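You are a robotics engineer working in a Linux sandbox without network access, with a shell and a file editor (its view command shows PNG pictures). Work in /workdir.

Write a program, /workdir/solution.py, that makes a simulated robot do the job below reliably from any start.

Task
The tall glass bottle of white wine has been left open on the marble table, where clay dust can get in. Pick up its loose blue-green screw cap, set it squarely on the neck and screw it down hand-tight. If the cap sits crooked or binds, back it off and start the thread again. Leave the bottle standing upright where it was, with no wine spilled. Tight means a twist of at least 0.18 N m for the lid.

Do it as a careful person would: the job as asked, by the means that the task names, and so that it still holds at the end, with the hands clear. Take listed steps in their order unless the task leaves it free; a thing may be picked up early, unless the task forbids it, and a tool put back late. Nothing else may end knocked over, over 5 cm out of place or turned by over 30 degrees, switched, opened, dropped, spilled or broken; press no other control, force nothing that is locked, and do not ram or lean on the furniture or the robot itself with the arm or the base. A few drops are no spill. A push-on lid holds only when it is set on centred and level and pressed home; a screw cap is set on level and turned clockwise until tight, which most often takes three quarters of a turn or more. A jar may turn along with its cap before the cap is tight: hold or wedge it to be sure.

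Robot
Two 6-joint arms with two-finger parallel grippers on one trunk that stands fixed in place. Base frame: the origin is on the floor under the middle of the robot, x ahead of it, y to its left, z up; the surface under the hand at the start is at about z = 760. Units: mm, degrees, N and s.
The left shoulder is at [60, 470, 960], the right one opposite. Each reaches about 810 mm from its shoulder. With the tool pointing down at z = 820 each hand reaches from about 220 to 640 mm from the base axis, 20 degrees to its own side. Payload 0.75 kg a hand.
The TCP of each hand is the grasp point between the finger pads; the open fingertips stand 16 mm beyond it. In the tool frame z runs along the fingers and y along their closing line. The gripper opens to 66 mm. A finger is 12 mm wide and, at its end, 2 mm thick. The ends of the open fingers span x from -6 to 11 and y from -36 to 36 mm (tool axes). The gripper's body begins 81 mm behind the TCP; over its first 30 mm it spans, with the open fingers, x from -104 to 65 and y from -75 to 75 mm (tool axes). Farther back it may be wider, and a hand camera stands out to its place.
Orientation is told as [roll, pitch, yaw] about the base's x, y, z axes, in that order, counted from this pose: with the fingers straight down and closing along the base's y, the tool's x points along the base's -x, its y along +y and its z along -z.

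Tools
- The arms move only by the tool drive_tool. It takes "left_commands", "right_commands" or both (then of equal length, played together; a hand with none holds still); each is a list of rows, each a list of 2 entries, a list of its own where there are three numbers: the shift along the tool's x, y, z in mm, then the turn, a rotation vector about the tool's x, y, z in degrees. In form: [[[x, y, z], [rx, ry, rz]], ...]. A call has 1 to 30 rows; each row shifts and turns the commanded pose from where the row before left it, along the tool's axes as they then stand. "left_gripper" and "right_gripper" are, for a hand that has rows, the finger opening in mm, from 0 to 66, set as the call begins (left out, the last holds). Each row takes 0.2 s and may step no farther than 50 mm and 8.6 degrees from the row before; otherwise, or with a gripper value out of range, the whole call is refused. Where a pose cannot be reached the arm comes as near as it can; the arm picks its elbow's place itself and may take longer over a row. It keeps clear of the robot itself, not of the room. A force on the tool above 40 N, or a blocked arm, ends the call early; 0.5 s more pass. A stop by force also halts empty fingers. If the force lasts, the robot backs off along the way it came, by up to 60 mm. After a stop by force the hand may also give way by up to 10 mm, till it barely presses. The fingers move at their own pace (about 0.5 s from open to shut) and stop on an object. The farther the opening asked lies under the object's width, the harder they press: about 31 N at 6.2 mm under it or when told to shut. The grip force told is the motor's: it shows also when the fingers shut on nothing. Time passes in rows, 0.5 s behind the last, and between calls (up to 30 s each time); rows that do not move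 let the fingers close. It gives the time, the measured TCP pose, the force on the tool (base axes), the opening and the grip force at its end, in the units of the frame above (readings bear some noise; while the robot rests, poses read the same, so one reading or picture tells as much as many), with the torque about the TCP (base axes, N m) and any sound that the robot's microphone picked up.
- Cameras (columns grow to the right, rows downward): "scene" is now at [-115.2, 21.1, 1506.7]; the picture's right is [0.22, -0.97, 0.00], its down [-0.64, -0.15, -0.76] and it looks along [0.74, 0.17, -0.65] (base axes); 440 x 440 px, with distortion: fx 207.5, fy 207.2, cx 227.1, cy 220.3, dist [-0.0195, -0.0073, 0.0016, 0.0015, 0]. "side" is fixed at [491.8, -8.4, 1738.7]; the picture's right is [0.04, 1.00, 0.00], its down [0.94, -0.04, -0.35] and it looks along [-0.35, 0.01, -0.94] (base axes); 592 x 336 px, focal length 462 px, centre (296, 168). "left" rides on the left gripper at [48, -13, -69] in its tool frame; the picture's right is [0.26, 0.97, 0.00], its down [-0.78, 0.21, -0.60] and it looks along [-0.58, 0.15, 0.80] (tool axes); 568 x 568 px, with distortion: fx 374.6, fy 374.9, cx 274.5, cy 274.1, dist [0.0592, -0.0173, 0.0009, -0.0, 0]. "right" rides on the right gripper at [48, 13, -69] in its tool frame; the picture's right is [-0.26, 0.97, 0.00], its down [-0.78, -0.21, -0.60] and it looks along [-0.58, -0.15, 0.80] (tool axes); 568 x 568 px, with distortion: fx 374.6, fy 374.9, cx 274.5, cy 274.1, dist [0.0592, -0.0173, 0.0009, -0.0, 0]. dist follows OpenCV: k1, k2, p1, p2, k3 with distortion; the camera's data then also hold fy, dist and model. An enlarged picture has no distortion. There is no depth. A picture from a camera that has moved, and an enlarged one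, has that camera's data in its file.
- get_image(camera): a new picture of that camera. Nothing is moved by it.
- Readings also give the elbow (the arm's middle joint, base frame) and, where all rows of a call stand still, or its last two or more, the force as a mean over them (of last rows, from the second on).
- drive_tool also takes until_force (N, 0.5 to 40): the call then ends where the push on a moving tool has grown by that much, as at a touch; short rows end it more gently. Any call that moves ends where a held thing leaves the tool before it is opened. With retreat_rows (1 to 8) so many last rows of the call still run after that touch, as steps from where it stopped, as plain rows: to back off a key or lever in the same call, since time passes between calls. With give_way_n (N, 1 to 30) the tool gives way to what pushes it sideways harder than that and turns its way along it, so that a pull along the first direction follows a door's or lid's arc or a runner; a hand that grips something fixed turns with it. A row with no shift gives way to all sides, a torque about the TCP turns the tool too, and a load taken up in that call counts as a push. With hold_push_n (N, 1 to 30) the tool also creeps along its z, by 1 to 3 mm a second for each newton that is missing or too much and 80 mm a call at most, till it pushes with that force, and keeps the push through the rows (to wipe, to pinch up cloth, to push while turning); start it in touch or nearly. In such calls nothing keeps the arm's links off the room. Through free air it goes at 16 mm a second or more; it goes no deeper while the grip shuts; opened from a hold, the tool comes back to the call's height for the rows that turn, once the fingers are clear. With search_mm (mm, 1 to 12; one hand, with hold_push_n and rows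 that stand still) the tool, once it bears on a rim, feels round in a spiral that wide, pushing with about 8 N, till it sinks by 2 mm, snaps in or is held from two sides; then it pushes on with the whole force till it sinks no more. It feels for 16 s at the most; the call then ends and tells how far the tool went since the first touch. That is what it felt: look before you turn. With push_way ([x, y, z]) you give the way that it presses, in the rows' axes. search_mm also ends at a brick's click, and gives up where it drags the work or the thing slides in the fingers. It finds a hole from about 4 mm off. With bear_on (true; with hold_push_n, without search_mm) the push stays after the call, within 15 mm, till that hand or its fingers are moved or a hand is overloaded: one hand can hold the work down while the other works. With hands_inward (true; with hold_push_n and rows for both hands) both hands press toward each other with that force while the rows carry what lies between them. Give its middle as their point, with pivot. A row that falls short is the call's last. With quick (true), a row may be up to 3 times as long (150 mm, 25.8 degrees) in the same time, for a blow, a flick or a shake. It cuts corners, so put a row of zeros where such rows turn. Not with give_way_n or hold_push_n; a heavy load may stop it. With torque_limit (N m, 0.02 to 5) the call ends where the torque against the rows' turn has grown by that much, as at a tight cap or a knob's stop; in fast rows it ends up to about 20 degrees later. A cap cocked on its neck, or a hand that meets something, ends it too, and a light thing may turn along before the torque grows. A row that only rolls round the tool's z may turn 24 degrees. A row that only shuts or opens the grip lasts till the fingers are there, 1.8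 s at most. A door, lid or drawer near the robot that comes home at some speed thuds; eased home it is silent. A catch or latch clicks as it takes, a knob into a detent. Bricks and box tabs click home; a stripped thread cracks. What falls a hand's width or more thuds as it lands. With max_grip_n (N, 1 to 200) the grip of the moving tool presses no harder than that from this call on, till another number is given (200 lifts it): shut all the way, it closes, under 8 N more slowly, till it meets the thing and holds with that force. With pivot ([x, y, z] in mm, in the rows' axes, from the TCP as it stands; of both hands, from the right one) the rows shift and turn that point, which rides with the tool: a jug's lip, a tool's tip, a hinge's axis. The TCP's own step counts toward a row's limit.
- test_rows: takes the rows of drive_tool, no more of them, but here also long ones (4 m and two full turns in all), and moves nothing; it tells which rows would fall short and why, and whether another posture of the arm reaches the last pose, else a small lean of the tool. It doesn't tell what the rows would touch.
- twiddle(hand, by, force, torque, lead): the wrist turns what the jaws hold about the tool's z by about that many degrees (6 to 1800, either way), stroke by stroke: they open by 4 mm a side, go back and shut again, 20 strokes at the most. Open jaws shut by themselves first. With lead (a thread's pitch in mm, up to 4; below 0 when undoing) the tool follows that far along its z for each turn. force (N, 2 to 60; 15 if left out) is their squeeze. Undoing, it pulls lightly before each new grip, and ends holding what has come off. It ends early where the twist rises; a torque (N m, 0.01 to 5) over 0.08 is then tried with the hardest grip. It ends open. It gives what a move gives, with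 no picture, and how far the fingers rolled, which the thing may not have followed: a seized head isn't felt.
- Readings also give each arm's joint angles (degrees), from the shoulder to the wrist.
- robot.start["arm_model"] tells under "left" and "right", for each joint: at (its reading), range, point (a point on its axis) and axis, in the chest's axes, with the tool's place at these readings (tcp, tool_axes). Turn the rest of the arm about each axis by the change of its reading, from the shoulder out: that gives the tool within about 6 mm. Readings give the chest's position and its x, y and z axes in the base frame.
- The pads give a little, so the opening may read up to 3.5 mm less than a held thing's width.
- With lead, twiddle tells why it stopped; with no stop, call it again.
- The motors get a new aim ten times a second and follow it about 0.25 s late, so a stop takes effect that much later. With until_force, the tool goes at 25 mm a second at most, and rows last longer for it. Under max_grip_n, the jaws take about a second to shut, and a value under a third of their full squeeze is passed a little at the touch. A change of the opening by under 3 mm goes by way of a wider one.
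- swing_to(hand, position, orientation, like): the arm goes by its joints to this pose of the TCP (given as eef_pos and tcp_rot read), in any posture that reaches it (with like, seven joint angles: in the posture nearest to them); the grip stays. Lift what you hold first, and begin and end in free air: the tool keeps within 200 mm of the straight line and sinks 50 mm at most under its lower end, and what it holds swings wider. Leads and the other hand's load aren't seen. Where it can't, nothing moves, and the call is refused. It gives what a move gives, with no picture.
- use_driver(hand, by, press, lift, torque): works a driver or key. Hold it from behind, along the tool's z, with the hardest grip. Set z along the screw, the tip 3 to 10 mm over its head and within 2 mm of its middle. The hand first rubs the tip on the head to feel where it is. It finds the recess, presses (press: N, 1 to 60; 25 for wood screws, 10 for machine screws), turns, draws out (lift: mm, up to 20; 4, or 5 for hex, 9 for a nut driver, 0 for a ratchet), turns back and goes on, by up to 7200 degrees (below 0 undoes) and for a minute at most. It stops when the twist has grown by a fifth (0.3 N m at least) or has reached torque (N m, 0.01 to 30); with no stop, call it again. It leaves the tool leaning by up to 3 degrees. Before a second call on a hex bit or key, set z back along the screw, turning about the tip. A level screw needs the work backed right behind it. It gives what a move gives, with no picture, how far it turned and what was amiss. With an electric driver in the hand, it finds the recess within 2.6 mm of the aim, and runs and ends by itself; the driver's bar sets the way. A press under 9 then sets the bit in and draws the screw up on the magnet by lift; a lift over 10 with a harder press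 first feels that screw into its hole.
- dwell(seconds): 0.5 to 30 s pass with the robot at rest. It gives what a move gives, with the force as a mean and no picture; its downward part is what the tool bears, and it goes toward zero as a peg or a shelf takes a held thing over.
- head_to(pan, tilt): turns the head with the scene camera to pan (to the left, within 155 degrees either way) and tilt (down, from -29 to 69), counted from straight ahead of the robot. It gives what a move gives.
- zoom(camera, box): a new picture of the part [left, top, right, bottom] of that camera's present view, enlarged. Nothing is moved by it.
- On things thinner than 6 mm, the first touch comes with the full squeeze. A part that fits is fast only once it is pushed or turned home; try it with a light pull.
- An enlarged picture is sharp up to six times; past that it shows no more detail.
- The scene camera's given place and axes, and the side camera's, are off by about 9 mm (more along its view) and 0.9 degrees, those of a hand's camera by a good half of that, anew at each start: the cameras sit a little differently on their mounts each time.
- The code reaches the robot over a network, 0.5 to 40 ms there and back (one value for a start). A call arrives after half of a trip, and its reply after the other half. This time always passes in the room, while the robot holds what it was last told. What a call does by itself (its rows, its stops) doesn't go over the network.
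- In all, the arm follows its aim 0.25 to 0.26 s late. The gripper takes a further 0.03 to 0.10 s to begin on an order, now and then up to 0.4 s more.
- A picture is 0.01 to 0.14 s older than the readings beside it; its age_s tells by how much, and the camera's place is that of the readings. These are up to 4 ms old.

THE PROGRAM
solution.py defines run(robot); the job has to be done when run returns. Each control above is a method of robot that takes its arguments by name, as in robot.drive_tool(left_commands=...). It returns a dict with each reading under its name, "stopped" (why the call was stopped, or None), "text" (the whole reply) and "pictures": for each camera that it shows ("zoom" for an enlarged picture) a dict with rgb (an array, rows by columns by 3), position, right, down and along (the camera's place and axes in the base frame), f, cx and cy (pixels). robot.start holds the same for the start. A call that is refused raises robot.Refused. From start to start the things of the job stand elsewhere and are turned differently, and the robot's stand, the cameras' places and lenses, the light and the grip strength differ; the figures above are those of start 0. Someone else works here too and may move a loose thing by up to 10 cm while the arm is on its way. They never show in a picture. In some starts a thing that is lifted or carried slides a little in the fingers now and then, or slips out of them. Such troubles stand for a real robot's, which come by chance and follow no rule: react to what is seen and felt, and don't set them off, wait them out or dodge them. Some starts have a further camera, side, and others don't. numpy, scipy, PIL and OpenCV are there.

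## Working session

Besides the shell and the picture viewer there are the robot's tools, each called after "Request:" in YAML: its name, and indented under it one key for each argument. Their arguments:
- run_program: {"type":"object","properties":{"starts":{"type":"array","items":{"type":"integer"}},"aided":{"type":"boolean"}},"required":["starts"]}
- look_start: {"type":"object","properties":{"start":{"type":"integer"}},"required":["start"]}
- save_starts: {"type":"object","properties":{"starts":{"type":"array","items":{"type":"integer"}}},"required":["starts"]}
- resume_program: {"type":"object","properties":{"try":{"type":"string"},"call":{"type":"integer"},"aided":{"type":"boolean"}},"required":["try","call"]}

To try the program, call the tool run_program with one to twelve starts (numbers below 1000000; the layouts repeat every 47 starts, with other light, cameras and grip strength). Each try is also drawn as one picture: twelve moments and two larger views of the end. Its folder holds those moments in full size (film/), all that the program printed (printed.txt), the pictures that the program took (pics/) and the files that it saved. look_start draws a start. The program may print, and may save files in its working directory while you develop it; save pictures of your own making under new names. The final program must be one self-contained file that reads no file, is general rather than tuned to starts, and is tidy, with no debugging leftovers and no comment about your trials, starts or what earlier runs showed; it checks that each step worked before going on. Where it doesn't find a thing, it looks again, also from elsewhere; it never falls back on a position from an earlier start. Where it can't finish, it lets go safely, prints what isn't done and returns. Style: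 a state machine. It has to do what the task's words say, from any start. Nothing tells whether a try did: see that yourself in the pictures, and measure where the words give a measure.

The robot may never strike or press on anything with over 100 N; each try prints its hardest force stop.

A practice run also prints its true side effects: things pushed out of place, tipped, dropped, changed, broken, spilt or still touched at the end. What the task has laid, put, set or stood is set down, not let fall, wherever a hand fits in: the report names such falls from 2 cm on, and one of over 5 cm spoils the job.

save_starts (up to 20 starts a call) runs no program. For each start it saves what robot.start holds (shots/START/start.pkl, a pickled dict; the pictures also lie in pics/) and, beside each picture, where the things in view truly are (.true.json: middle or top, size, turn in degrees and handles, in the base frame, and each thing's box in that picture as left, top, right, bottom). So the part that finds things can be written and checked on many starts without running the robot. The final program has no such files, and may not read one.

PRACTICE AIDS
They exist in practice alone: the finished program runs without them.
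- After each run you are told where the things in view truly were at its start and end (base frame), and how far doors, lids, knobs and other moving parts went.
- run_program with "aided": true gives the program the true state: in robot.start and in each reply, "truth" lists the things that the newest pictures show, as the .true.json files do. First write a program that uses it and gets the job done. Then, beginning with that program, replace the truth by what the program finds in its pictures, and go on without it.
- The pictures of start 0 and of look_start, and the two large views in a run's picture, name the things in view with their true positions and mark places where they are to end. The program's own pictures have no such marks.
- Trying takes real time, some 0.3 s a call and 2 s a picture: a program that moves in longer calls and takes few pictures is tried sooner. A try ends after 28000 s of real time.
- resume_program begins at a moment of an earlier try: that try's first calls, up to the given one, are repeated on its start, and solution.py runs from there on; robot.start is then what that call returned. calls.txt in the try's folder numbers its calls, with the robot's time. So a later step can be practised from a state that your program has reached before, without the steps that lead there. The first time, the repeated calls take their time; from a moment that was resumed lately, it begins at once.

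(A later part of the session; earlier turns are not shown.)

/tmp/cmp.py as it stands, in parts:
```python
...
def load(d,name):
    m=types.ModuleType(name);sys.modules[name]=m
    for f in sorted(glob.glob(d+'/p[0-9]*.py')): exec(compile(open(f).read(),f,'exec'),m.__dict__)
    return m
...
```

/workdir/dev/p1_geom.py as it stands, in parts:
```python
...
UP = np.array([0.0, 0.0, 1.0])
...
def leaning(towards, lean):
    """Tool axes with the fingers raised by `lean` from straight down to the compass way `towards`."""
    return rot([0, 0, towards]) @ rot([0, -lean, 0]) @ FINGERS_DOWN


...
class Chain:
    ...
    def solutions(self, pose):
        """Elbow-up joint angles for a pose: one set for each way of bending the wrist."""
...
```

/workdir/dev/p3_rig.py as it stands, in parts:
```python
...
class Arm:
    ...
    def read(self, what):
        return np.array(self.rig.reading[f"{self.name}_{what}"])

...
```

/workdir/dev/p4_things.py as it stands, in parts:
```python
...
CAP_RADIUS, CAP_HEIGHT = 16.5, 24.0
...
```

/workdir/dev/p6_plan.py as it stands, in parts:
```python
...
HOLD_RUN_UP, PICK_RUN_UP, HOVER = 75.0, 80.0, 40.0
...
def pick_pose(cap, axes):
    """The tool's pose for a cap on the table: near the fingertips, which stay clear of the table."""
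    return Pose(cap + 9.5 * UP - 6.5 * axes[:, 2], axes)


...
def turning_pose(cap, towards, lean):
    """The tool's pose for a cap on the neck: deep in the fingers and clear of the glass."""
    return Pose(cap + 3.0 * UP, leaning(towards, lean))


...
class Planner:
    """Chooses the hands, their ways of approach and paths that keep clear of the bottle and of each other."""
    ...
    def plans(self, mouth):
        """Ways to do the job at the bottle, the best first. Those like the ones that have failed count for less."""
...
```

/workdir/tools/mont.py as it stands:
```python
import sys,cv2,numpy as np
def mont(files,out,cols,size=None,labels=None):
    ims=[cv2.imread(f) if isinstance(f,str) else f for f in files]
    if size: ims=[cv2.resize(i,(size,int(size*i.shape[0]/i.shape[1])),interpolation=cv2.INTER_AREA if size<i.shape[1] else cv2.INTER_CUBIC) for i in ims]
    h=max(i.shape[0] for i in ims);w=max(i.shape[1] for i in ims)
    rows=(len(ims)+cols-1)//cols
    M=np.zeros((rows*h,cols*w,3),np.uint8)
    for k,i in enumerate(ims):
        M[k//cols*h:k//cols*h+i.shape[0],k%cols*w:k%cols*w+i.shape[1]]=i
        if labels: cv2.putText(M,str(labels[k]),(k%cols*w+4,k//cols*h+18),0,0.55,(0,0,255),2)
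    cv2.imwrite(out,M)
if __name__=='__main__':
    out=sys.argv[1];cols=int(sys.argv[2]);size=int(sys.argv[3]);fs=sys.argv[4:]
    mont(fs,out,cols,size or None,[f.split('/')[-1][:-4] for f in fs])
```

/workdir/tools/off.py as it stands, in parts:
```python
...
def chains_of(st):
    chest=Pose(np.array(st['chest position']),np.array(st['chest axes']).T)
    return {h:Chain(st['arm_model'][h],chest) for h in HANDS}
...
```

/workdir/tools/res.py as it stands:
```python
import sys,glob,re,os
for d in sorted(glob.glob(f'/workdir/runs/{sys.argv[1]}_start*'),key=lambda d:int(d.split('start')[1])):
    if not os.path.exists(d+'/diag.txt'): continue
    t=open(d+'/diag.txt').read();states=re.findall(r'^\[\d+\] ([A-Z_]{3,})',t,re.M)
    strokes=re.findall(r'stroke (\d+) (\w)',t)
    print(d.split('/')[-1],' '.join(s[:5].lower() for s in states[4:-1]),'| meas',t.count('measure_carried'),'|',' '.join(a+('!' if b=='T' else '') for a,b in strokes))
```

Request:
run_program:
  starts: [152,143,146,99,193]
  aided: true

```text
start 152: the program ran to its end; ended at 504 s after 511 calls; force stops 0; side effects: none; picture: runs/040_start152/film.png
truly, at the start (base frame, mm): white wine bottle middle [479.0, 17.0, 908.0], turned -75.0 degrees; lid middle [370.0, -70.0, 772.0], turned 180.0 degrees; glaze jar lid middle [580.0, 70.0, 844.0], turned -90.0 degrees; stirring stick middle [579.0, -80.0, 853.0], turned -177.0 degrees
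truly, at the end (base frame, mm): white wine bottle middle [477.0, 19.0, 908.0], turned -76.0 degrees; lid middle [477.0, 19.0, 1047.0], turned -26.0 degrees; small spray bottle trigger middle [543.0, 548.0, 940.0], turned to -0.0 degrees (shut 0.0, open 20.0); banding wheel top middle [610.0, -290.0, 817.0], turned to 0.0 degrees (shut 0.0, open 360.0); small spray bottle middle [549.0, 519.0, 872.0], turned -80.0 degrees; round paintbrush middle [666.0, 332.0, 847.0], turned -148.0 degrees; filbert paintbrush middle [682.0, 345.0, 858.0], turned -141.0 degrees; small round sponge middle [560.0, 360.0, 774.0]; stirring stick middle [579.0, -80.0, 853.0], turned -177.0 degrees; liner paintbrush middle [699.0, 338.0, 850.0], turned -132.0 degrees; bisque tile middle [550.0, 220.0, 764.0], turned -176.0 degrees; flat paintbrush middle [691.0, 339.0, 830.0], turned -144.0 degrees; banding wheel middle [610.0, -290.0, 781.0], turned 180.0 degrees; flat paintbrush middle [705.0, 325.0, 845.0], turned -169.0 degrees; mop paintbrush middle [700.0, 278.0, 829.0], turned -162.0 degrees; glaze jar lid middle [580.0, 70.0, 844.0], turned -90.0 degrees
truly, parts that move: banding wheel top turns from 0 (shut) to 360 (open) degrees: 0 at the start, 0 to 0 on the way, 0 at the end; small spray bottle trigger turns from 0 (shut) to 20 (open) degrees: -0 at the start, -0 to -0 on the way, -0 at the end
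the cap did not go down on the neck
done: the cap is screwed down tight and the bottle stands upright

start 143: the program ran to its end; ended at 483 s after 489 calls; force stops 0; side effects: none; picture: runs/040_start143/film.png
truly, at the start (base frame, mm): white wine bottle middle [408.0, 55.0, 908.0], turned 3.0 degrees; lid middle [370.0, -20.0, 772.0], turned 180.0 degrees; glaze jar lid middle [580.0, 120.0, 844.0], turned -90.0 degrees; stirring stick middle [579.0, -30.0, 853.0], turned -177.0 degrees; glaze brush middle [571.0, -20.0, 854.0], turned -174.0 degrees
truly, at the end (base frame, mm): white wine bottle middle [410.0, 56.0, 908.0], turned 1.0 degrees; lid middle [410.0, 56.0, 1048.0], turned -63.0 degrees; small spray bottle trigger middle [543.0, 598.0, 940.0], turned to -0.0 degrees (shut 0.0, open 20.0); banding wheel top middle [610.0, -240.0, 817.0], turned to 0.0 degrees (shut 0.0, open 360.0); round paintbrush middle [666.0, 382.0, 847.0], turned -148.0 degrees; glaze jar lid middle [580.0, 120.0, 844.0], turned -90.0 degrees; filbert paintbrush middle [682.0, 395.0, 858.0], turned -141.0 degrees; bisque tile middle [550.0, 270.0, 764.0], turned -176.0 degrees; small spray bottle middle [549.0, 569.0, 872.0], turned -80.0 degrees; small round sponge middle [560.0, 410.0, 774.0]; liner paintbrush middle [699.0, 388.0, 850.0], turned -132.0 degrees; mop paintbrush middle [700.0, 328.0, 829.0], turned -162.0 degrees; flat paintbrush middle [705.0, 375.0, 845.0], turned -169.0 degrees; flat paintbrush middle [691.0, 389.0, 830.0], turned -144.0 degrees; banding wheel middle [610.0, -240.0, 781.0], turned 180.0 degrees; detail paintbrush middle [715.0, 341.0, 849.0], turned -125.0 degrees
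truly, parts that move: small spray bottle trigger turns from 0 (shut) to 20 (open) degrees: -0 at the start, -0 to -0 on the way, -0 at the end; banding wheel top turns from 0 (shut) to 360 (open) degrees: 0 at the start, 0 to 0 on the way, 0 at the end
done: the cap is screwed down tight and the bottle stands upright

start 146: the program ran to its end; ended at 632 s after 641 calls; force stops 0; side effects: none; picture: runs/040_start146/film.png
truly, at the start (base frame, mm): white wine bottle middle [242.0, 344.0, 908.0], turned 106.0 degrees; glaze jar lid middle [361.0, 460.0, 844.0], turned -45.0 degrees; stirring stick middle [466.0, 353.0, 853.0], turned -132.0 degrees; glaze brush middle [454.0, 354.0, 854.0], turned -129.0 degrees; glaze jar middle [361.0, 460.0, 804.0], turned -45.0 degrees; round paintbrush middle [389.0, 623.0, 827.0], turned -140.0 degrees; round-end wooden modelling tool middle [399.0, 627.0, 832.0], turned -114.0 degrees; wedge-end wooden modelling tool middle [406.0, 638.0, 837.0], turned -138.0 degrees; slant-end wooden modelling tool middle [383.0, 673.0, 847.0], turned -105.0 degrees; pointed wooden modelling tool middle [358.0, 661.0, 842.0], turned -108.0 degrees; pointed wooden modelling tool middle [369.0, 664.0, 833.0], turned -128.0 degrees; mop paintbrush middle [298.0, 692.0, 829.0], turned -117.0 degrees; round paintbrush middle [236.0, 705.0, 847.0], turned -103.0 degrees; detail paintbrush middle [299.0, 711.0, 849.0], turned -80.0 degrees; brush beaker middle [474.0, 375.0, 808.0], turned -135.0 degrees; flat paintbrush middle [300.0, 702.0, 834.0], turned -118.0 degrees
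truly, at the end (base frame, mm): white wine bottle middle [226.0, 342.0, 908.0], turned 56.0 degrees; lid middle [226.0, 342.0, 1048.0], turned 175.0 degrees; stirring stick middle [466.0, 353.0, 853.0], turned -132.0 degrees; glaze brush middle [454.0, 354.0, 854.0], turned -129.0 degrees; glaze jar lid middle [361.0, 460.0, 844.0], turned -45.0 degrees; brush beaker middle [474.0, 375.0, 808.0], turned -135.0 degrees; glaze jar middle [361.0, 460.0, 804.0], turned -45.0 degrees; banding wheel top middle [636.0, 226.0, 817.0], turned to 0.0 degrees (shut 0.0, open 360.0); round paintbrush middle [389.0, 623.0, 827.0], turned -140.0 degrees; round-end wooden modelling tool middle [399.0, 627.0, 832.0], turned -114.0 degrees; wedge-end wooden modelling tool middle [406.0, 638.0, 837.0], turned -138.0 degrees; banding wheel middle [636.0, 226.0, 781.0], turned -135.0 degrees; tapered wooden rib middle [659.0, 365.0, 772.0], turned -118.0 degrees; bamboo box middle [660.0, 371.0, 776.0], turned -123.0 degrees; rounded wooden rib middle [662.0, 369.0, 767.0], turned -127.0 degrees
truly, parts that move: banding wheel top turns from 0 (shut) to 360 (open) degrees: 0 at the start, 0 to 0 on the way, 0 at the end
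hold: the fingers did not close on the neck
back_off: the cap does not come off
done: the cap is screwed down tight and the bottle stands upright

start 99: the program ran to its end; ended at 95 s after 104 calls; force stops 0; side effects: none; picture: runs/040_start99/film.png
truly, at the start (base frame, mm): white wine bottle middle [242.0, 344.0, 908.0], turned 106.0 degrees; glaze jar lid middle [361.0, 460.0, 844.0], turned -45.0 degrees; stirring stick middle [466.0, 353.0, 853.0], turned -132.0 degrees; glaze brush middle [454.0, 354.0, 854.0], turned -129.0 degrees; glaze jar middle [361.0, 460.0, 804.0], turned -45.0 degrees; brush beaker middle [474.0, 375.0, 808.0], turned -135.0 degrees; round paintbrush middle [389.0, 623.0, 827.0], turned -140.0 degrees; round-end wooden modelling tool middle [399.0, 627.0, 832.0], turned -114.0 degrees; wedge-end wooden modelling tool middle [406.0, 638.0, 837.0], turned -138.0 degrees; pointed wooden modelling tool middle [358.0, 661.0, 842.0], turned -108.0 degrees; slant-end wooden modelling tool middle [383.0, 673.0, 847.0], turned -105.0 degrees; pointed wooden modelling tool middle [369.0, 664.0, 833.0], turned -128.0 degrees; lid middle [311.0, 212.0, 772.0], turned -135.0 degrees; bisque tile middle [233.0, 544.0, 764.0], turned -131.0 degrees; mop paintbrush middle [298.0, 692.0, 829.0], turned -117.0 degrees; detail paintbrush middle [299.0, 711.0, 849.0], turned -80.0 degrees
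truly, at the end (base frame, mm): white wine bottle middle [242.0, 344.0, 908.0], turned 106.0 degrees; stirring stick middle [466.0, 353.0, 853.0], turned -132.0 degrees; glaze brush middle [454.0, 354.0, 854.0], turned -129.0 degrees; glaze jar lid middle [361.0, 460.0, 844.0], turned -45.0 degrees; brush beaker middle [474.0, 375.0, 808.0], turned -135.0 degrees; glaze jar middle [361.0, 460.0, 804.0], turned -45.0 degrees; banding wheel top middle [636.0, 226.0, 817.0], turned to 0.0 degrees (shut 0.0, open 360.0); lid middle [337.0, 110.0, 772.0], turned 172.0 degrees; round paintbrush middle [389.0, 623.0, 827.0], turned -140.0 degrees; round-end wooden modelling tool middle [399.0, 627.0, 832.0], turned -114.0 degrees; wedge-end wooden modelling tool middle [406.0, 638.0, 837.0], turned -138.0 degrees; banding wheel middle [636.0, 226.0, 781.0], turned -135.0 degrees; tapered wooden rib middle [659.0, 365.0, 772.0], turned -118.0 degrees; bamboo box middle [660.0, 371.0, 776.0], turned -123.0 degrees; rounded wooden rib middle [662.0, 369.0, 767.0], turned -127.0 degrees
truly, parts that move: banding wheel top turns from 0 (shut) to 360 (open) degrees: 0 at the start, 0 to 0 on the way, 0 at the end
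carry: the left arm cannot reach [ 229.  348. 1130.]
carry: the left arm cannot reach [ 228.  349. 1130.]
carry: the left arm cannot reach [ 228.  349. 1129.]
carry: the left arm cannot reach [ 228.  349. 1128.]
carry: the left arm cannot reach [ 229.  348. 1127.]
carry: the left arm cannot reach [ 229.  348. 1127.]
carry: the left arm cannot reach [ 229.  348. 1126.]
carry: the left arm cannot reach [ 228.  348. 1126.]
carry: the left arm cannot reach [ 229.  348. 1125.]
carry: the left arm cannot reach [ 229.  348. 1125.]
carry: the left arm cannot reach [ 229.  348. 1125.]
carry: the left arm cannot reach [ 229.  348. 1124.]
not done: the cap is not on the bottle

start 193: the program crashed; ended at 502 s after 520 calls; force stops 0; side effects: wine bottle was pushed out of place; picture: runs/040_start193/film.png
truly, at the start (base frame, mm): white wine bottle middle [242.0, 344.0, 908.0], turned 106.0 degrees; glaze jar lid middle [361.0, 460.0, 844.0], turned -45.0 degrees; stirring stick middle [466.0, 353.0, 853.0], turned -132.0 degrees; glaze brush middle [454.0, 354.0, 854.0], turned -129.0 degrees; glaze jar middle [361.0, 460.0, 804.0], turned -45.0 degrees; brush beaker middle [474.0, 375.0, 808.0], turned -135.0 degrees; lid middle [311.0, 212.0, 772.0], turned -135.0 degrees; round paintbrush middle [389.0, 623.0, 827.0], turned -140.0 degrees; round-end wooden modelling tool middle [399.0, 627.0, 832.0], turned -114.0 degrees; wedge-end wooden modelling tool middle [406.0, 638.0, 837.0], turned -138.0 degrees; pointed wooden modelling tool middle [358.0, 661.0, 842.0], turned -108.0 degrees; slant-end wooden modelling tool middle [383.0, 673.0, 847.0], turned -105.0 degrees; bisque tile middle [233.0, 544.0, 764.0], turned -131.0 degrees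; pointed wooden modelling tool middle [369.0, 664.0, 833.0], turned -128.0 degrees
truly, at the end (base frame, mm): white wine bottle middle [215.0, 380.0, 908.0], turned 61.0 degrees; lid middle [215.0, 380.0, 1048.0], turned -180.0 degrees; glaze jar lid middle [361.0, 460.0, 844.0], turned -45.0 degrees; glaze jar middle [361.0, 460.0, 804.0], turned -45.0 degrees; stirring stick middle [466.0, 353.0, 853.0], turned -132.0 degrees; glaze brush middle [454.0, 354.0, 854.0], turned -129.0 degrees; bisque tile middle [233.0, 544.0, 764.0], turned -131.0 degrees; brush beaker middle [474.0, 375.0, 808.0], turned -135.0 degrees; round paintbrush middle [389.0, 623.0, 827.0], turned -140.0 degrees; round-end wooden modelling tool middle [399.0, 627.0, 832.0], turned -114.0 degrees; round paintbrush middle [236.0, 705.0, 847.0], turned -103.0 degrees; pointed wooden modelling tool middle [358.0, 661.0, 842.0], turned -108.0 degrees; mop paintbrush middle [298.0, 692.0, 829.0], turned -117.0 degrees; wedge-end wooden modelling tool middle [406.0, 638.0, 837.0], turned -138.0 degrees; slant-end wooden modelling tool middle [383.0, 673.0, 847.0], turned -105.0 degrees; pointed wooden modelling tool middle [369.0, 664.0, 833.0], turned -128.0 degrees
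truly, parts that move: banding wheel top turns from 0 (shut) to 360 (open) degrees: 0 at the start, 0 to 0 on the way, 0 at the end; calliper wing nut turns from 0 (shut) to 180 (open) degrees: 0 at the start, 0 to 0 on the way, 0 at the end
back_off: the cap does not come off
Traceback (most recent call last):
  File "solution.py", line 1990, in run
    try: Job(_rec).run()
         ~~~~~~~~~~~~~^^
  File "solution.py", line 1310, in run
    state = state()
  File "solution.py", line 1973, in g
    try: r=f(self,*a,**k)
           ~^^^^^^^^^^^^^
  File "solution.py", line 1422, in watch
    self.move(self.helper, self.planner.watching_pose(self.plan, self.bottle.p))
                           ~~~~~~~~~~~~~~~~~~~~~~~~~~^^^^^^^^^^^^^^^^^^^^^^^^^^
  File "solution.py", line 1105, in watching_pose
    pose = backed_off(holding_pose(mouth, self.straight_way(plan.helper, mouth) + turn, lean), distance)
                      ~~~~~~~~~~~~^^^^^^^^^^^^^^^^^^^^^^^^^^^^^^^^^^^^^^^^^^^^^^^^^^^^^^^^^^^
TypeError: holding_pose() missing 1 required positional argument: 'tip'
```

```bash
cd /workdir && python3 tools/res.py 040; grep "pull\|INJECT\|!!\| tip " runs/040_*/diag.txt | sed 's/runs.040_//;s/.diag.txt//' | cut -c1-190
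```

```text
040_start99 carry recov carry recov carry recov carry recov carry recov carry recov carry recov carry recov carry recov carry recov carry recov carry recov give_ | meas 0 | 
040_start143 carry watch align seat hold screw inspe back_ lift_ align seat hold screw inspe finis | meas 6 | 50 50 50 50 50 21! 7! 50 50 50 50 50 36! 14!
040_start146 carry watch align seat hold run_d hold recov find come_ watch hold screw inspe back_ recov find come_ watch hold screw inspe finis | meas 3 | 50 50 50 50 50 29! 14! 7! 29!
040_start152 carry watch align seat hold screw inspe back_ lift_ align seat lift_ align seat hold screw inspe finis | meas 9 | 50 50 50 50 50 21! 7! 50 50 50 50 50 29! 7!
040_start193 carry watch align seat hold run_d hold screw inspe back_ recov find come_ watch | meas 4 | 50 50 50 50 50 21! 21!
start143:[209]    INJECT binds
start143:[314]    pull True 15.5 [-1.7 -0.6 -0.6] B([409 55 908.0] yaw 1 tilt 0 ) C([408 54 1068.0] yaw -129 tilt 0 )
start146:[183]    tip (9,) 31.5 B([237 319 911.0] yaw 102 tilt 9 ) C([231 298 1049.0] yaw -67 tilt 9 )
start146:[183]    INJECT slip while tipping to 13
start146:[191]    tip (13,) 0.0 B([242 342 908.0] yaw 102 tilt 0 ) C([242 342 1048.0] yaw -67 tilt 0 )
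start146:[195]   !! hold Trouble('the fingers did not close on the neck')
start146:[239]    tip (13,) 31.5 B([235 308 911.0] yaw 102 tilt 13 ) C([227 277 1047.0] yaw -66 tilt 13 )
start146:[302]    tip (0,) 23.5 B([247 354 910.0] yaw 88 tilt 5 ) C([245 367 1049.0] yaw -154 tilt 5 )
start146:[305]    INJECT binds
start146:[403]    pull False 0.4 [ -7.7  -3.2 -16.7] B([234 342 908.0] yaw 19 tilt 0 ) C([233 342 1048.0] yaw 138 tilt 0 )
start146:[419]    pull False 0.1 [ -4.8  -4.3 -13.5] B([232 341 908.0] yaw 68 tilt 0 ) C([232 341 1048.0] yaw -173 tilt 0 )
start146:[435]    pull False 0.1 [ -7.4  -0.1 -15.6] B([231 341 908.0] yaw 118 tilt 0 ) C([231 342 1048.0] yaw -123 tilt 0 )
start146:[451]    pull False 0.1 [ -8.2   0.1 -14.3] B([230 340 908.0] yaw 169 tilt 0 ) C([230 339 1048.0] yaw -72 tilt 0 )
start146:[466]    pull False -0.2 [ -7.2  -0.8 -15.2] B([229 341 908.0] yaw -141 tilt 0 ) C([229 341 1048.0] yaw -22 tilt 0 )
start146:[482]    pull False 0.2 [ -5.7  -2.8 -14.7] B([228 341 908.0] yaw -90 tilt 0 ) C([228 341 1048.0] yaw 29 tilt 0 )
start146:[498]    pull False 0.1 [ -7.2   0.6 -14.6] B([227 341 908.0] yaw -40 tilt 0 ) C([227 341 1048.0] yaw 79 tilt 0 )
start146:[515]    pull False -0.0 [ -6.1  -2.1 -14.3] B([225 342 908.0] yaw 11 tilt 0 ) C([225 342 1048.0] yaw 130 tilt 0 )
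start146:[532]    pull False -0.1 [ -7.   -2.9 -14.6] B([223 343 908.0] yaw 62 tilt 0 ) C([223 343 1048.0] yaw -179 tilt 0 )
start146:[534]   !! back_off Trouble('the cap does not come off')
start146:[577]    tip (11,) 31.8 B([217 315 911.0] yaw 62 tilt 11 ) C([213 289 1048.0] yaw -179 tilt 11 )
start146:[632]    tip (0,) 31.7 B([223 343 908.0] yaw 56 tilt 1 ) C([221 343 1048.0] yaw 175 tilt 1 )
start152:[208]    INJECT binds
start152:[304]    pull False 4.2 [15.5 15.2 -0.3] B([477 18 908.0] yaw -73 tilt 0 ) C([476 17 1056.0] yaw -134 tilt 1 )
start152:[323]    pull True 10.2 [-20.8 -21.4  -9.5] B([477 18 908.0] yaw -73 tilt 0 ) C([478 19 1062.0] yaw -83 tilt 0 )
start193:[187]    tip (10,) 31.8 B([237 316 911.0] yaw 101 tilt 10 ) C([232 293 1049.0] yaw -70 tilt 10 )
start193:[259]    tip (9,) 32.0 B([237 317 911.0] yaw 99 tilt 9 ) C([231 295 1048.0] yaw -143 tilt 10 )
start193:[259]    INJECT slip while tipping to 0
start193:[267]    tip (0,) 0.0 B([249 361 911.0] yaw 99 tilt 8 ) C([253 379 1049.0] yaw -142 tilt 8 )
start193:[270]    INJECT binds
start193:[366]    pull False 0.3 [ -5.7  -5.3 -17.6] B([228 349 908.0] yaw 34 tilt 0 ) C([228 350 1048.0] yaw 153 tilt 0 )
start193:[382]    pull False 0.3 [ -4.8  -4.4 -18.6] B([223 353 908.0] yaw 84 tilt 1 ) C([224 354 1048.0] yaw -157 tilt 1 )
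start193:[400]    pull False 0.5 [ -1.9  -3.7 -15.5] B([218 356 908.0] yaw 135 tilt 1 ) C([217 358 1048.0] yaw -106 tilt 1 )
start193:[416]    pull False 0.5 [ -1.9  -3.5 -18.6] B([213 359 908.0] yaw -175 tilt 1 ) C([213 361 1048.0] yaw -56 tilt 0 )
start193:[432]    pull False 0.3 [ -3.4  -5.3 -18.7] B([212 363 908.0] yaw -127 tilt 1 ) C([211 364 1048.0] yaw -7 tilt 1 )
start193:[448]    pull False 0.8 [ -5.6  -3.1 -18.8] B([212 369 909.0] yaw -91 tilt 1 ) C([208 369 1048.0] yaw 28 tilt 1 )
start193:[464]    pull False 1.0 [  1.   -3.7 -20.4] B([211 372 909.0] yaw -41 tilt 1 ) C([209 373 1048.0] yaw 78 tilt 1 )
start193:[480]    pull False 0.9 [ -3.   -5.9 -19.9] B([211 377 909.0] yaw 9 tilt 1 ) C([208 377 1048.0] yaw 128 tilt 1 )
start193:[497]    pull False 0.8 [ -0.2  -4.8 -18.8] B([212 381 908.0] yaw 61 tilt 1 ) C([210 381 1048.0] yaw 180 tilt 1 )
start193:[499]   !! back_off Trouble('the cap does not come off')
start193:[520]   !! watch TypeError("holding_pose() missing 1 required positional argument: 'tip'")
start99:[46]   !! carry Trouble('the left arm cannot reach [ 229.  348. 1130.]')
start99:[50]   !! carry Trouble('the left arm cannot reach [ 228.  349. 1130.]')
start99:[53]   !! carry Trouble('the left arm cannot reach [ 228.  349. 1129.]')
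start99:[56]   !! carry Trouble('the left arm cannot reach [ 228.  349. 1128.]')
start99:[59]   !! carry Trouble('the left arm cannot reach [ 229.  348. 1127.]')
start99:[62]   !! carry Trouble('the left arm cannot reach [ 229.  348. 1127.]')
start99:[65]   !! carry Trouble('the left arm cannot reach [ 229.  348. 1126.]')
start99:[68]   !! carry Trouble('the left arm cannot reach [ 228.  348. 1126.]')
start99:[71]   !! carry Trouble('the left arm cannot reach [ 229.  348. 1125.]')
start99:[74]   !! carry Trouble('the left arm cannot reach [ 229.  348. 1125.]')
start99:[77]   !! carry Trouble('the left arm cannot reach [ 229.  348. 1125.]')
start99:[80]   !! carry Trouble('the left arm cannot reach [ 229.  348. 1124.]')
```

```bash
cd /workdir && sed -n 1,24p runs/040_start99/diag.txt | cut -c1-200; grep PLAN runs/040_start{146,193}/diag.txt runs/039_start146/diag.txt; python3 - <<'E'
import pickle,numpy as np,os
np.set_printoptions(precision=1,suppress=True,linewidth=200)
def show(run,k0,k1):
    if not os.path.exists(f'/workdir/runs/{run}/log.pkl'): print('no log',run);return
    L=pickle.load(open(f'/workdir/runs/{run}/log.pkl','rb'));print(run)
    for k in range(k0,k1+1):
        n,a,r=L[k]
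        if n!='drive_tool': print(k,n);continue
        hand='left' if 'left_commands' in a else 'right';T={t['name']:t for t in r.get('truth',[])};b=T.get('white wine bottle',{});c=T.get('lid',{})
        print(k,hand[0],len(a[hand+'_commands']),a.get(hand+'_gripper',''),np.array(r[hand+'_eef_pos']),np.array(r[hand+'_tcp_rot']),'F',np.array(r[hand+'_contact_force']),'w',r[hand+'_gripper_width'],r[hand+'_gripper_force'],c.get('centre'),c.get('yaw'),b.get('centre'),b.get('tilt'),(r['stopped'] or '')[:50])
show('040_start146',290,305);show('038_start146',293,308)
E
```

```text
[0] SURVEY t=0 B([242 344 908.0] yaw 106 tilt 0 ) C([311 212 772.0] yaw -135 tilt 0 )
[25] [-0.3, -0.2, 0.4, -0.8, 1.6, 0.8, -1.2, -1.1, -6.0, -0.1, -0.0, 0.0, 0.9, 0.2, 0.2, -1.0, -1.5, -6.0, -0.7, 4.5, 6.4, -0.4, 0.3, -0.1, 5.9, -9.5, 5.3, -0.4, 0.8, -0.3]
[25] FIND t=17 B([242 344 908.0] yaw 106 tilt 0 ) C([311 212 772.0] yaw -135 tilt 0 )
[27]      s BOTTLE 0.53 [ 230.4  344.8 1066.1] d [-1.6 -3.2 10.1] tilt 0.7
[28]      s CAP_ON_TABLE 0.77 [303.3 218.3 759.5] d [ 1.1  0.7 -0.5] tilt 0.2
[28] APPROACH t=17 B([242 344 908.0] yaw 106 tilt 0 ) C([311 212 772.0] yaw -135 tilt 0 )
[29]    PLAN left 45 [ -71. -121.] [78. 98. 11.] 22 seat -71
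[31]      s BOTTLE 0.54 [ 229.4  343.8 1067.4] d [-1.  -1.   1.3] tilt 0.7
[33]      s BOTTLE 0.53 [ 232.3  347.2 1060.4] d [ 1.8  2.4 -5.7] tilt 0.7
[35]      s BOTTLE 0.52 [ 227.2  341.6 1069.6] d [-3.3 -3.2  3.5] tilt 0.4
[35] PICK t=28 B([242 344 908.0] yaw 106 tilt 0 ) C([311 212 772.0] yaw -135 tilt 0 )
[36]      l CAP_ON_TABLE 0.71 [306.6 218.4 761.4] d [3.4 0.1 1.9] tilt 0.7
[37]      l CAP_ON_TABLE 0.71 [306.8 218.  761.5] d [ 0.1 -0.4  0.2] tilt 0.8
[39]      l CAP_ON_TABLE 0.66 [306.6 217.9 761.8] d [-0.2 -0.1  0.3] tilt 0.2
[45] CARRY t=39 B([242 344 908.0] yaw 106 tilt 0 ) C([258 189 844.0] yaw -134 tilt 0 )
[46]      l anycap 0.71 [254.3 194.9 833.5] d [-0.7  1.8  0.3] tilt 1.5
[46]    PLAN left 45 [ -71. -121.] [78. 98. 11.] 22 seat -71
[46]   !! carry Trouble('the left arm cannot reach [ 229.  348. 1130.]')
[46] RECOVER t=39 B([242 344 908.0] yaw 106 tilt 0 ) C([258 189 844.0] yaw -134 tilt 0 )
[49]      s BOTTLE 0.54 [ 230.5  344.8 1066. ] d [-1.5 -3.2 10. ] tilt 0.7
[49] CARRY t=46 B([242 344 908.0] yaw 106 tilt 0 ) C([411 305 1122.0] yaw -174 tilt 15 )
[50]      l anycap 0.62 [ 404.   307.8 1109.8] d [ 0.8  0.1 -0.2] tilt 14.2
[50]    PLAN left 45 [ -71. -121.] [78. 98. 11.] 22 seat -71
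[50]   !! carry Trouble('the left arm cannot reach [ 228.  349. 1130.]')
runs/040_start146/diag.txt:[28]    PLAN left 45 [ -68. -118.] [77. 99. 13.] 22 seat -68
runs/040_start146/diag.txt:[44]    PLAN left 45 [ -68. -118.] [77. 99. 13.] 22 seat -68
runs/040_start146/diag.txt:[207]    PLAN left 45 [ -68. -118.] [77. 99. 13.] 22 seat -68
runs/040_start146/diag.txt:[543]    PLAN left 45 [ -77. -127.] [79. 98. 11.] 14 seat -127
runs/040_start193/diag.txt:[28]    PLAN left 45 [ -72. -122.] [78. 97. 10.] 22 seat -72
runs/040_start193/diag.txt:[44]    PLAN left 45 [ -72. -122.] [78. 97. 10.] 22 seat -72
runs/040_start193/diag.txt:[512]    PLAN left 45 [65. 15.] None -50 seat 15
runs/039_start146/diag.txt:[28]    PLAN left 45 [ -68. -118.] [77. 99. 13.] 22 seat -68
runs/039_start146/diag.txt:[48]    PLAN left 45 [ -68. -118.] [77. 99. 13.] 22 seat -68
040_start146
290 zoom
291 l 1  [ 228.   270.4 1050.9] [  4.2 -33.6 -95.7] F [-6.6  7.2 -5.5] w 49.9 0.1 [229.0, 273.0, 1046.0] -156.0 [239.0, 305.0, 910.0] 14 
292 l 1  [ 229.1  269.8 1051.6] [  4.6 -33.8 -96. ] F [ 2.1 -2.2 -1.2] w 49.9 0.1 [229.0, 273.0, 1046.0] -156.0 [239.0, 305.0, 910.0] 14 
293 l 3 0 [ 228.8  269.7 1051.6] [  4.6 -33.8 -96.1] F [-0.3 -0.1 -0.2] w 31.9 20.4 [229.0, 273.0, 1046.0] -156.0 [239.0, 305.0, 910.0] 14 
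294 r 1  [ 243.4  283.8 1002.7] [143.2 -79.5 -66.8] F [ -4.1 -13.9   0. ] w 26.6 19.5 [229.0, 273.0, 1046.0] -155.0 [239.0, 305.0, 910.0] 14 
295 r 3 66.0 [ 243.6  283.9 1003.1] [143.3 -79.5 -66.9] F [ -4.1 -17.    0.5] w 65.5 0.0 [229.0, 273.0, 1046.0] -155.0 [239.0, 305.0, 911.0] 14 
296 r 6  [229.3 211.3 985.7] [145.3 -79.8 -69.7] F [ 5.5 21.3 -8.3] w 65.5 0.1 [229.0, 274.0, 1046.0] -155.0 [239.0, 305.0, 911.0] 14 
297 l 2  [ 230.   284.2 1053. ] [  4.7 -36.1 -96.1] F [ 9.  -6.   4.2] w 31.9 20.2 [230.0, 287.0, 1048.0] -155.0 [239.0, 313.0, 911.0] 11 
298 l 2  [ 233.9  297.2 1054. ] [  4.4 -38.6 -95.5] F [ 9.6 -6.   4.8] w 31.9 19.9 [233.0, 300.0, 1049.0] -154.0 [241.0, 319.0, 911.0] 9 
299 l 2  [ 238.2  311.3 1052.1] [  3.7 -41.  -94.9] F [ 1.  -1.2  4.8] w 33.3 0.6 [243.0, 340.0, 1048.0] -154.0 [246.0, 340.0, 909.0] 1 
300 l 2  [ 241.4  323.7 1053.5] [  3.5 -44.  -94.8] F [ 0.4 -3.   7.9] w 23.5 20.3 [242.0, 355.0, 1049.0] -154.0 [245.0, 348.0, 909.0] 3 
301 l 3  [ 244.4  336.  1054.9] [  3.7 -46.7 -94.8] F [-0.3 -3.1 12.5] w 23.5 19.7 [245.0, 366.0, 1049.0] -154.0 [247.0, 354.0, 910.0] 5 
302 l 1  [ 244.6  336.1 1055.2] [  3.8 -46.9 -94.8] F [ 2.6 -1.3 -4.7] w 23.5 19.7 [245.0, 367.0, 1049.0] -154.0 [247.0, 354.0, 910.0] 5 
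303 l 3 66.0 [ 244.8  335.7 1055.9] [  4.  -47.1 -94.9] F [ 4.6  0.4 -2. ] w 66.1 0.0 [249.0, 340.0, 1048.0] -154.0 [249.0, 340.0, 908.0] 0 
304 l 2  [ 245.7  352.8 1075. ] [  4.6 -47.7 -95.2] F [-8.5 -3.6 -6.9] w 66.1 0.1 [249.0, 340.0, 1048.0] -154.0 [249.0, 340.0, 908.0] 0 
305 zoom
038_start146
293 zoom
294 l 1  [ 219.3  278.2 1052.3] [  4.2 -33.6 -96.3] F [ 9.6 -5.8  4.2] w 49.8 0.0 [222.0, 280.0, 1046.0] -119.0 [230.0, 311.0, 911.0] 13 
295 l 1  [ 220.5  279.2 1048.9] [  3.2 -33.2 -95.5] F [-1.6 -1.3  1.6] w 49.8 0.0 [222.0, 280.0, 1046.0] -119.0 [230.0, 311.0, 911.0] 13 
296 l 1  [ 220.9  277.4 1052.5] [  4.1 -33.1 -96. ] F [ 2.6  1.7 -6.8] w 49.8 0.0 [222.0, 280.0, 1046.0] -119.0 [230.0, 311.0, 911.0] 13 
297 l 1  [ 220.7  277.1 1052.8] [  3.9 -33.2 -95.5] F [4.9 0.8 2.4] w 49.8 0.0 [222.0, 280.0, 1046.0] -119.0 [230.0, 311.0, 911.0] 13 
298 l 3 0 [ 220.9  277.2 1052.8] [  3.9 -33.2 -95.5] F [1.5 0.5 0.8] w 31.6 20.0 [221.0, 280.0, 1046.0] -119.0 [230.0, 311.0, 911.0] 13 
299 r 1  [ 234.5  287.6 1001.3] [141.6 -79.2 -64.9] F [ 1.8 13.  -0.1] w 27.6 20.1 [221.0, 280.0, 1046.0] -119.0 [230.0, 311.0, 911.0] 13 
300 r 3 66.0 [ 234.3  287.6 1001.2] [141.8 -79.3 -65. ] F [ 2.4 11.5  0.1] w 65.7 0.0 [221.0, 280.0, 1046.0] -119.0 [230.0, 311.0, 911.0] 13 
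301 r 6  [220.4 214.8 979.1] [137.9 -80.2 -61.7] F [ 4.5 20.7 -8.9] w 65.7 0.0 [221.0, 280.0, 1046.0] -119.0 [230.0, 311.0, 911.0] 13 
302 l 2  [ 223.6  292.3 1054.3] [  4.2 -36.  -95.8] F [ 8.9 -4.   5. ] w 31.6 20.1 [223.0, 294.0, 1048.0] -119.0 [231.0, 319.0, 911.0] 11 
303 l 2  [ 227.2  304.8 1054.7] [  3.7 -38.4 -95.5] F [ 2.  -2.6  6.7] w 31.6 20.2 [227.0, 306.0, 1049.0] -119.0 [233.0, 325.0, 911.0] 8 
304 l 2  [ 230.6  318.5 1054.8] [  3.6 -41.1 -95.1] F [ 0.9 -1.2  8.2] w 31.6 20.3 [230.0, 319.0, 1049.0] -118.0 [234.0, 332.0, 910.0] 5 
305 l 2  [ 234.1  332.1 1053.9] [  3.3 -43.7 -94.8] F [ 0.  -1.1  8.8] w 31.6 20.3 [233.0, 332.0, 1049.0] -118.0 [236.0, 338.0, 909.0] 3 
306 l 2  [ 237.9  345.5 1052.6] [  2.8 -46.1 -94.4] F [ 1.7 -2.6  8.4] w 31.6 20.2 [237.0, 345.0, 1048.0] -118.0 [238.0, 345.0, 908.0] 1 
307 l 1  [ 238.   346.1 1052.7] [  2.7 -46.3 -94.2] F [-2.4 -1.5 -4.4] w 31.6 20.0 [237.0, 346.0, 1048.0] -118.0 [238.0, 345.0, 908.0] 1 
308 l 3 66.0 [ 238.2  345.9 1053.1] [  2.9 -46.3 -94.3] F [ 0.6 -1.  -2.1] w 65.6 0.0 [239.0, 345.0, 1048.0] -118.0 [239.0, 345.0, 908.0] 0 
```

```bash
cd /workdir && cat > /tmp/l5.py <<'E'
exec(open('/workdir/tools/off.py').read())
st=pickle.load(open('/workdir/shots/99/start.pkl','rb'));ch=chains_of(st);P=Planner(ch);c=ch['left']
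print(c.limits,c.shoulder,c.hand)
B=np.array([230.4,344.8,1066.1])
for p in P.plans(B)[:1]: print(p)
for way in range(-65,-126,-5):
    row=[]
    for pose in (turning_pose(B-8*UP,way,45),turning_pose(B+(HOVER+CAP_HEIGHT)*UP,way,45),pick_pose(B+(HOVER+12)*UP,leaning(way,45)),pick_pose(B+(HOVER+15)*UP,leaning(way,45))):
        w=pose.p-c.hand*pose.R[:,2]-c.shoulder;s=c.solutions(pose)
        row.append(f"r{np.hypot(*w[:2]):.0f} "+' '.join(str(q.round().astype(int)) for q in s[:1]))
    print(way,' | '.join(row))
E
python3 /tmp/l5.py
```

```text
[[-175.  175.]
 [-104.   70.]
 [   2.  178.]
 [-175.  175.]
 [-105.  126.]
 [-175.  175.]] [ 60.  469.8 960. ] 199.80663447007294
Plan(capper='left', helper='right', lean=45, seating=np.float64(-71.26258295938345), stroke=(np.float64(-71.26258295938345), np.float64(-121.26258295938345)), hold=(78.19072937886338, 97.7, 11), merit=np.float64(22.0))
-65 r111 [ -2 -49 139  42  74 -73] | r111 [ -2 -48 124  41  84 -64] | r109 [ -4 -48 125  41  85 -66] | r109 [ -4 -48 124  41  85 -65]
-70 r122 [ -4 -47 138  44  78 -79] | r122 [ -4 -45 124  43  87 -70] | r121 [ -6 -46 124  43  88 -72] | r121 [ -6 -45 123  43  89 -71]
-75 r134 [ -5 -44 137  45  81 -85] | r134 [ -5 -43 123  44  90 -76] | r134 [ -7 -43 123  44  92 -77] | r134 [ -7 -43 122  44  92 -77]
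-80 r147 [ -6 -41 136  45  84 -90] | r147 [ -6 -41 121  45  93 -80] | r146 [ -7 -41 122  45  94 -82] | r146 [ -7 -41 121  45  95 -81]
-85 r159 [ -6 -38 134  45  86 -95] | r159 [ -6 -38 120  45  96 -85] | r159 [ -7 -38 120  45  97 -86] | r159 [ -7 -38 120  45  98 -86]
-90 r171 [ -5 -36 133  45  89 -99] | r171 [ -5 -36 119  45  99 -89] | r172 [ -7 -36 119  45 100 -90] | r172 [ -7 -36 118  45 100 -90]
-95 r183 [  -5  -33  131   44   91 -103] | r183 [ -5 -33 117  45 101 -93] | r184 [ -6 -33 117  45 102 -94] | r184 [ -6 -33 117  45 102 -94]
-100 r195 [  -4  -31  129   43   94 -106] | r195 [ -4 -31 116  45 104 -97] | r197 [ -5 -31 116  45 104 -98] | r197 [ -5 -31 115  45 105 -97]
-105 r207 [  -3  -28  128   42   96 -110] | r207 [  -3  -29  114   44  106 -100] | r209 [  -4  -28  114   44  107 -101] | r209 [  -4  -28  114   44  107 -101]
-110 r219 [  -2  -26  126   41   98 -113] | r219 [  -2  -27  113   44  108 -103] | r221 [  -3  -26  113   43  109 -104] | r221 [  -3  -26  112   43  109 -104]
-115 r230 [  -1  -23  124   40  100 -116] | r230 [  -1  -24  111   43  110 -107] | r232 [  -2  -24  111   42  111 -108] | r232 [  -2  -24  110   43  111 -107]
-120 r241 [   1  -21  123   39  102 -119] | r241 [   1  -22  110   42  112 -110] | r243 [   0  -22  109   41  113 -111] | r243 [   0  -22  109   42  113 -110]
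-125 r252 [   2  -19  121   38  103 -122] | r252 [   2  -20  108   41  114 -113] | r254 [   1  -20  108   40  115 -114] | r254 [   1  -20  107   40  115 -113]
```

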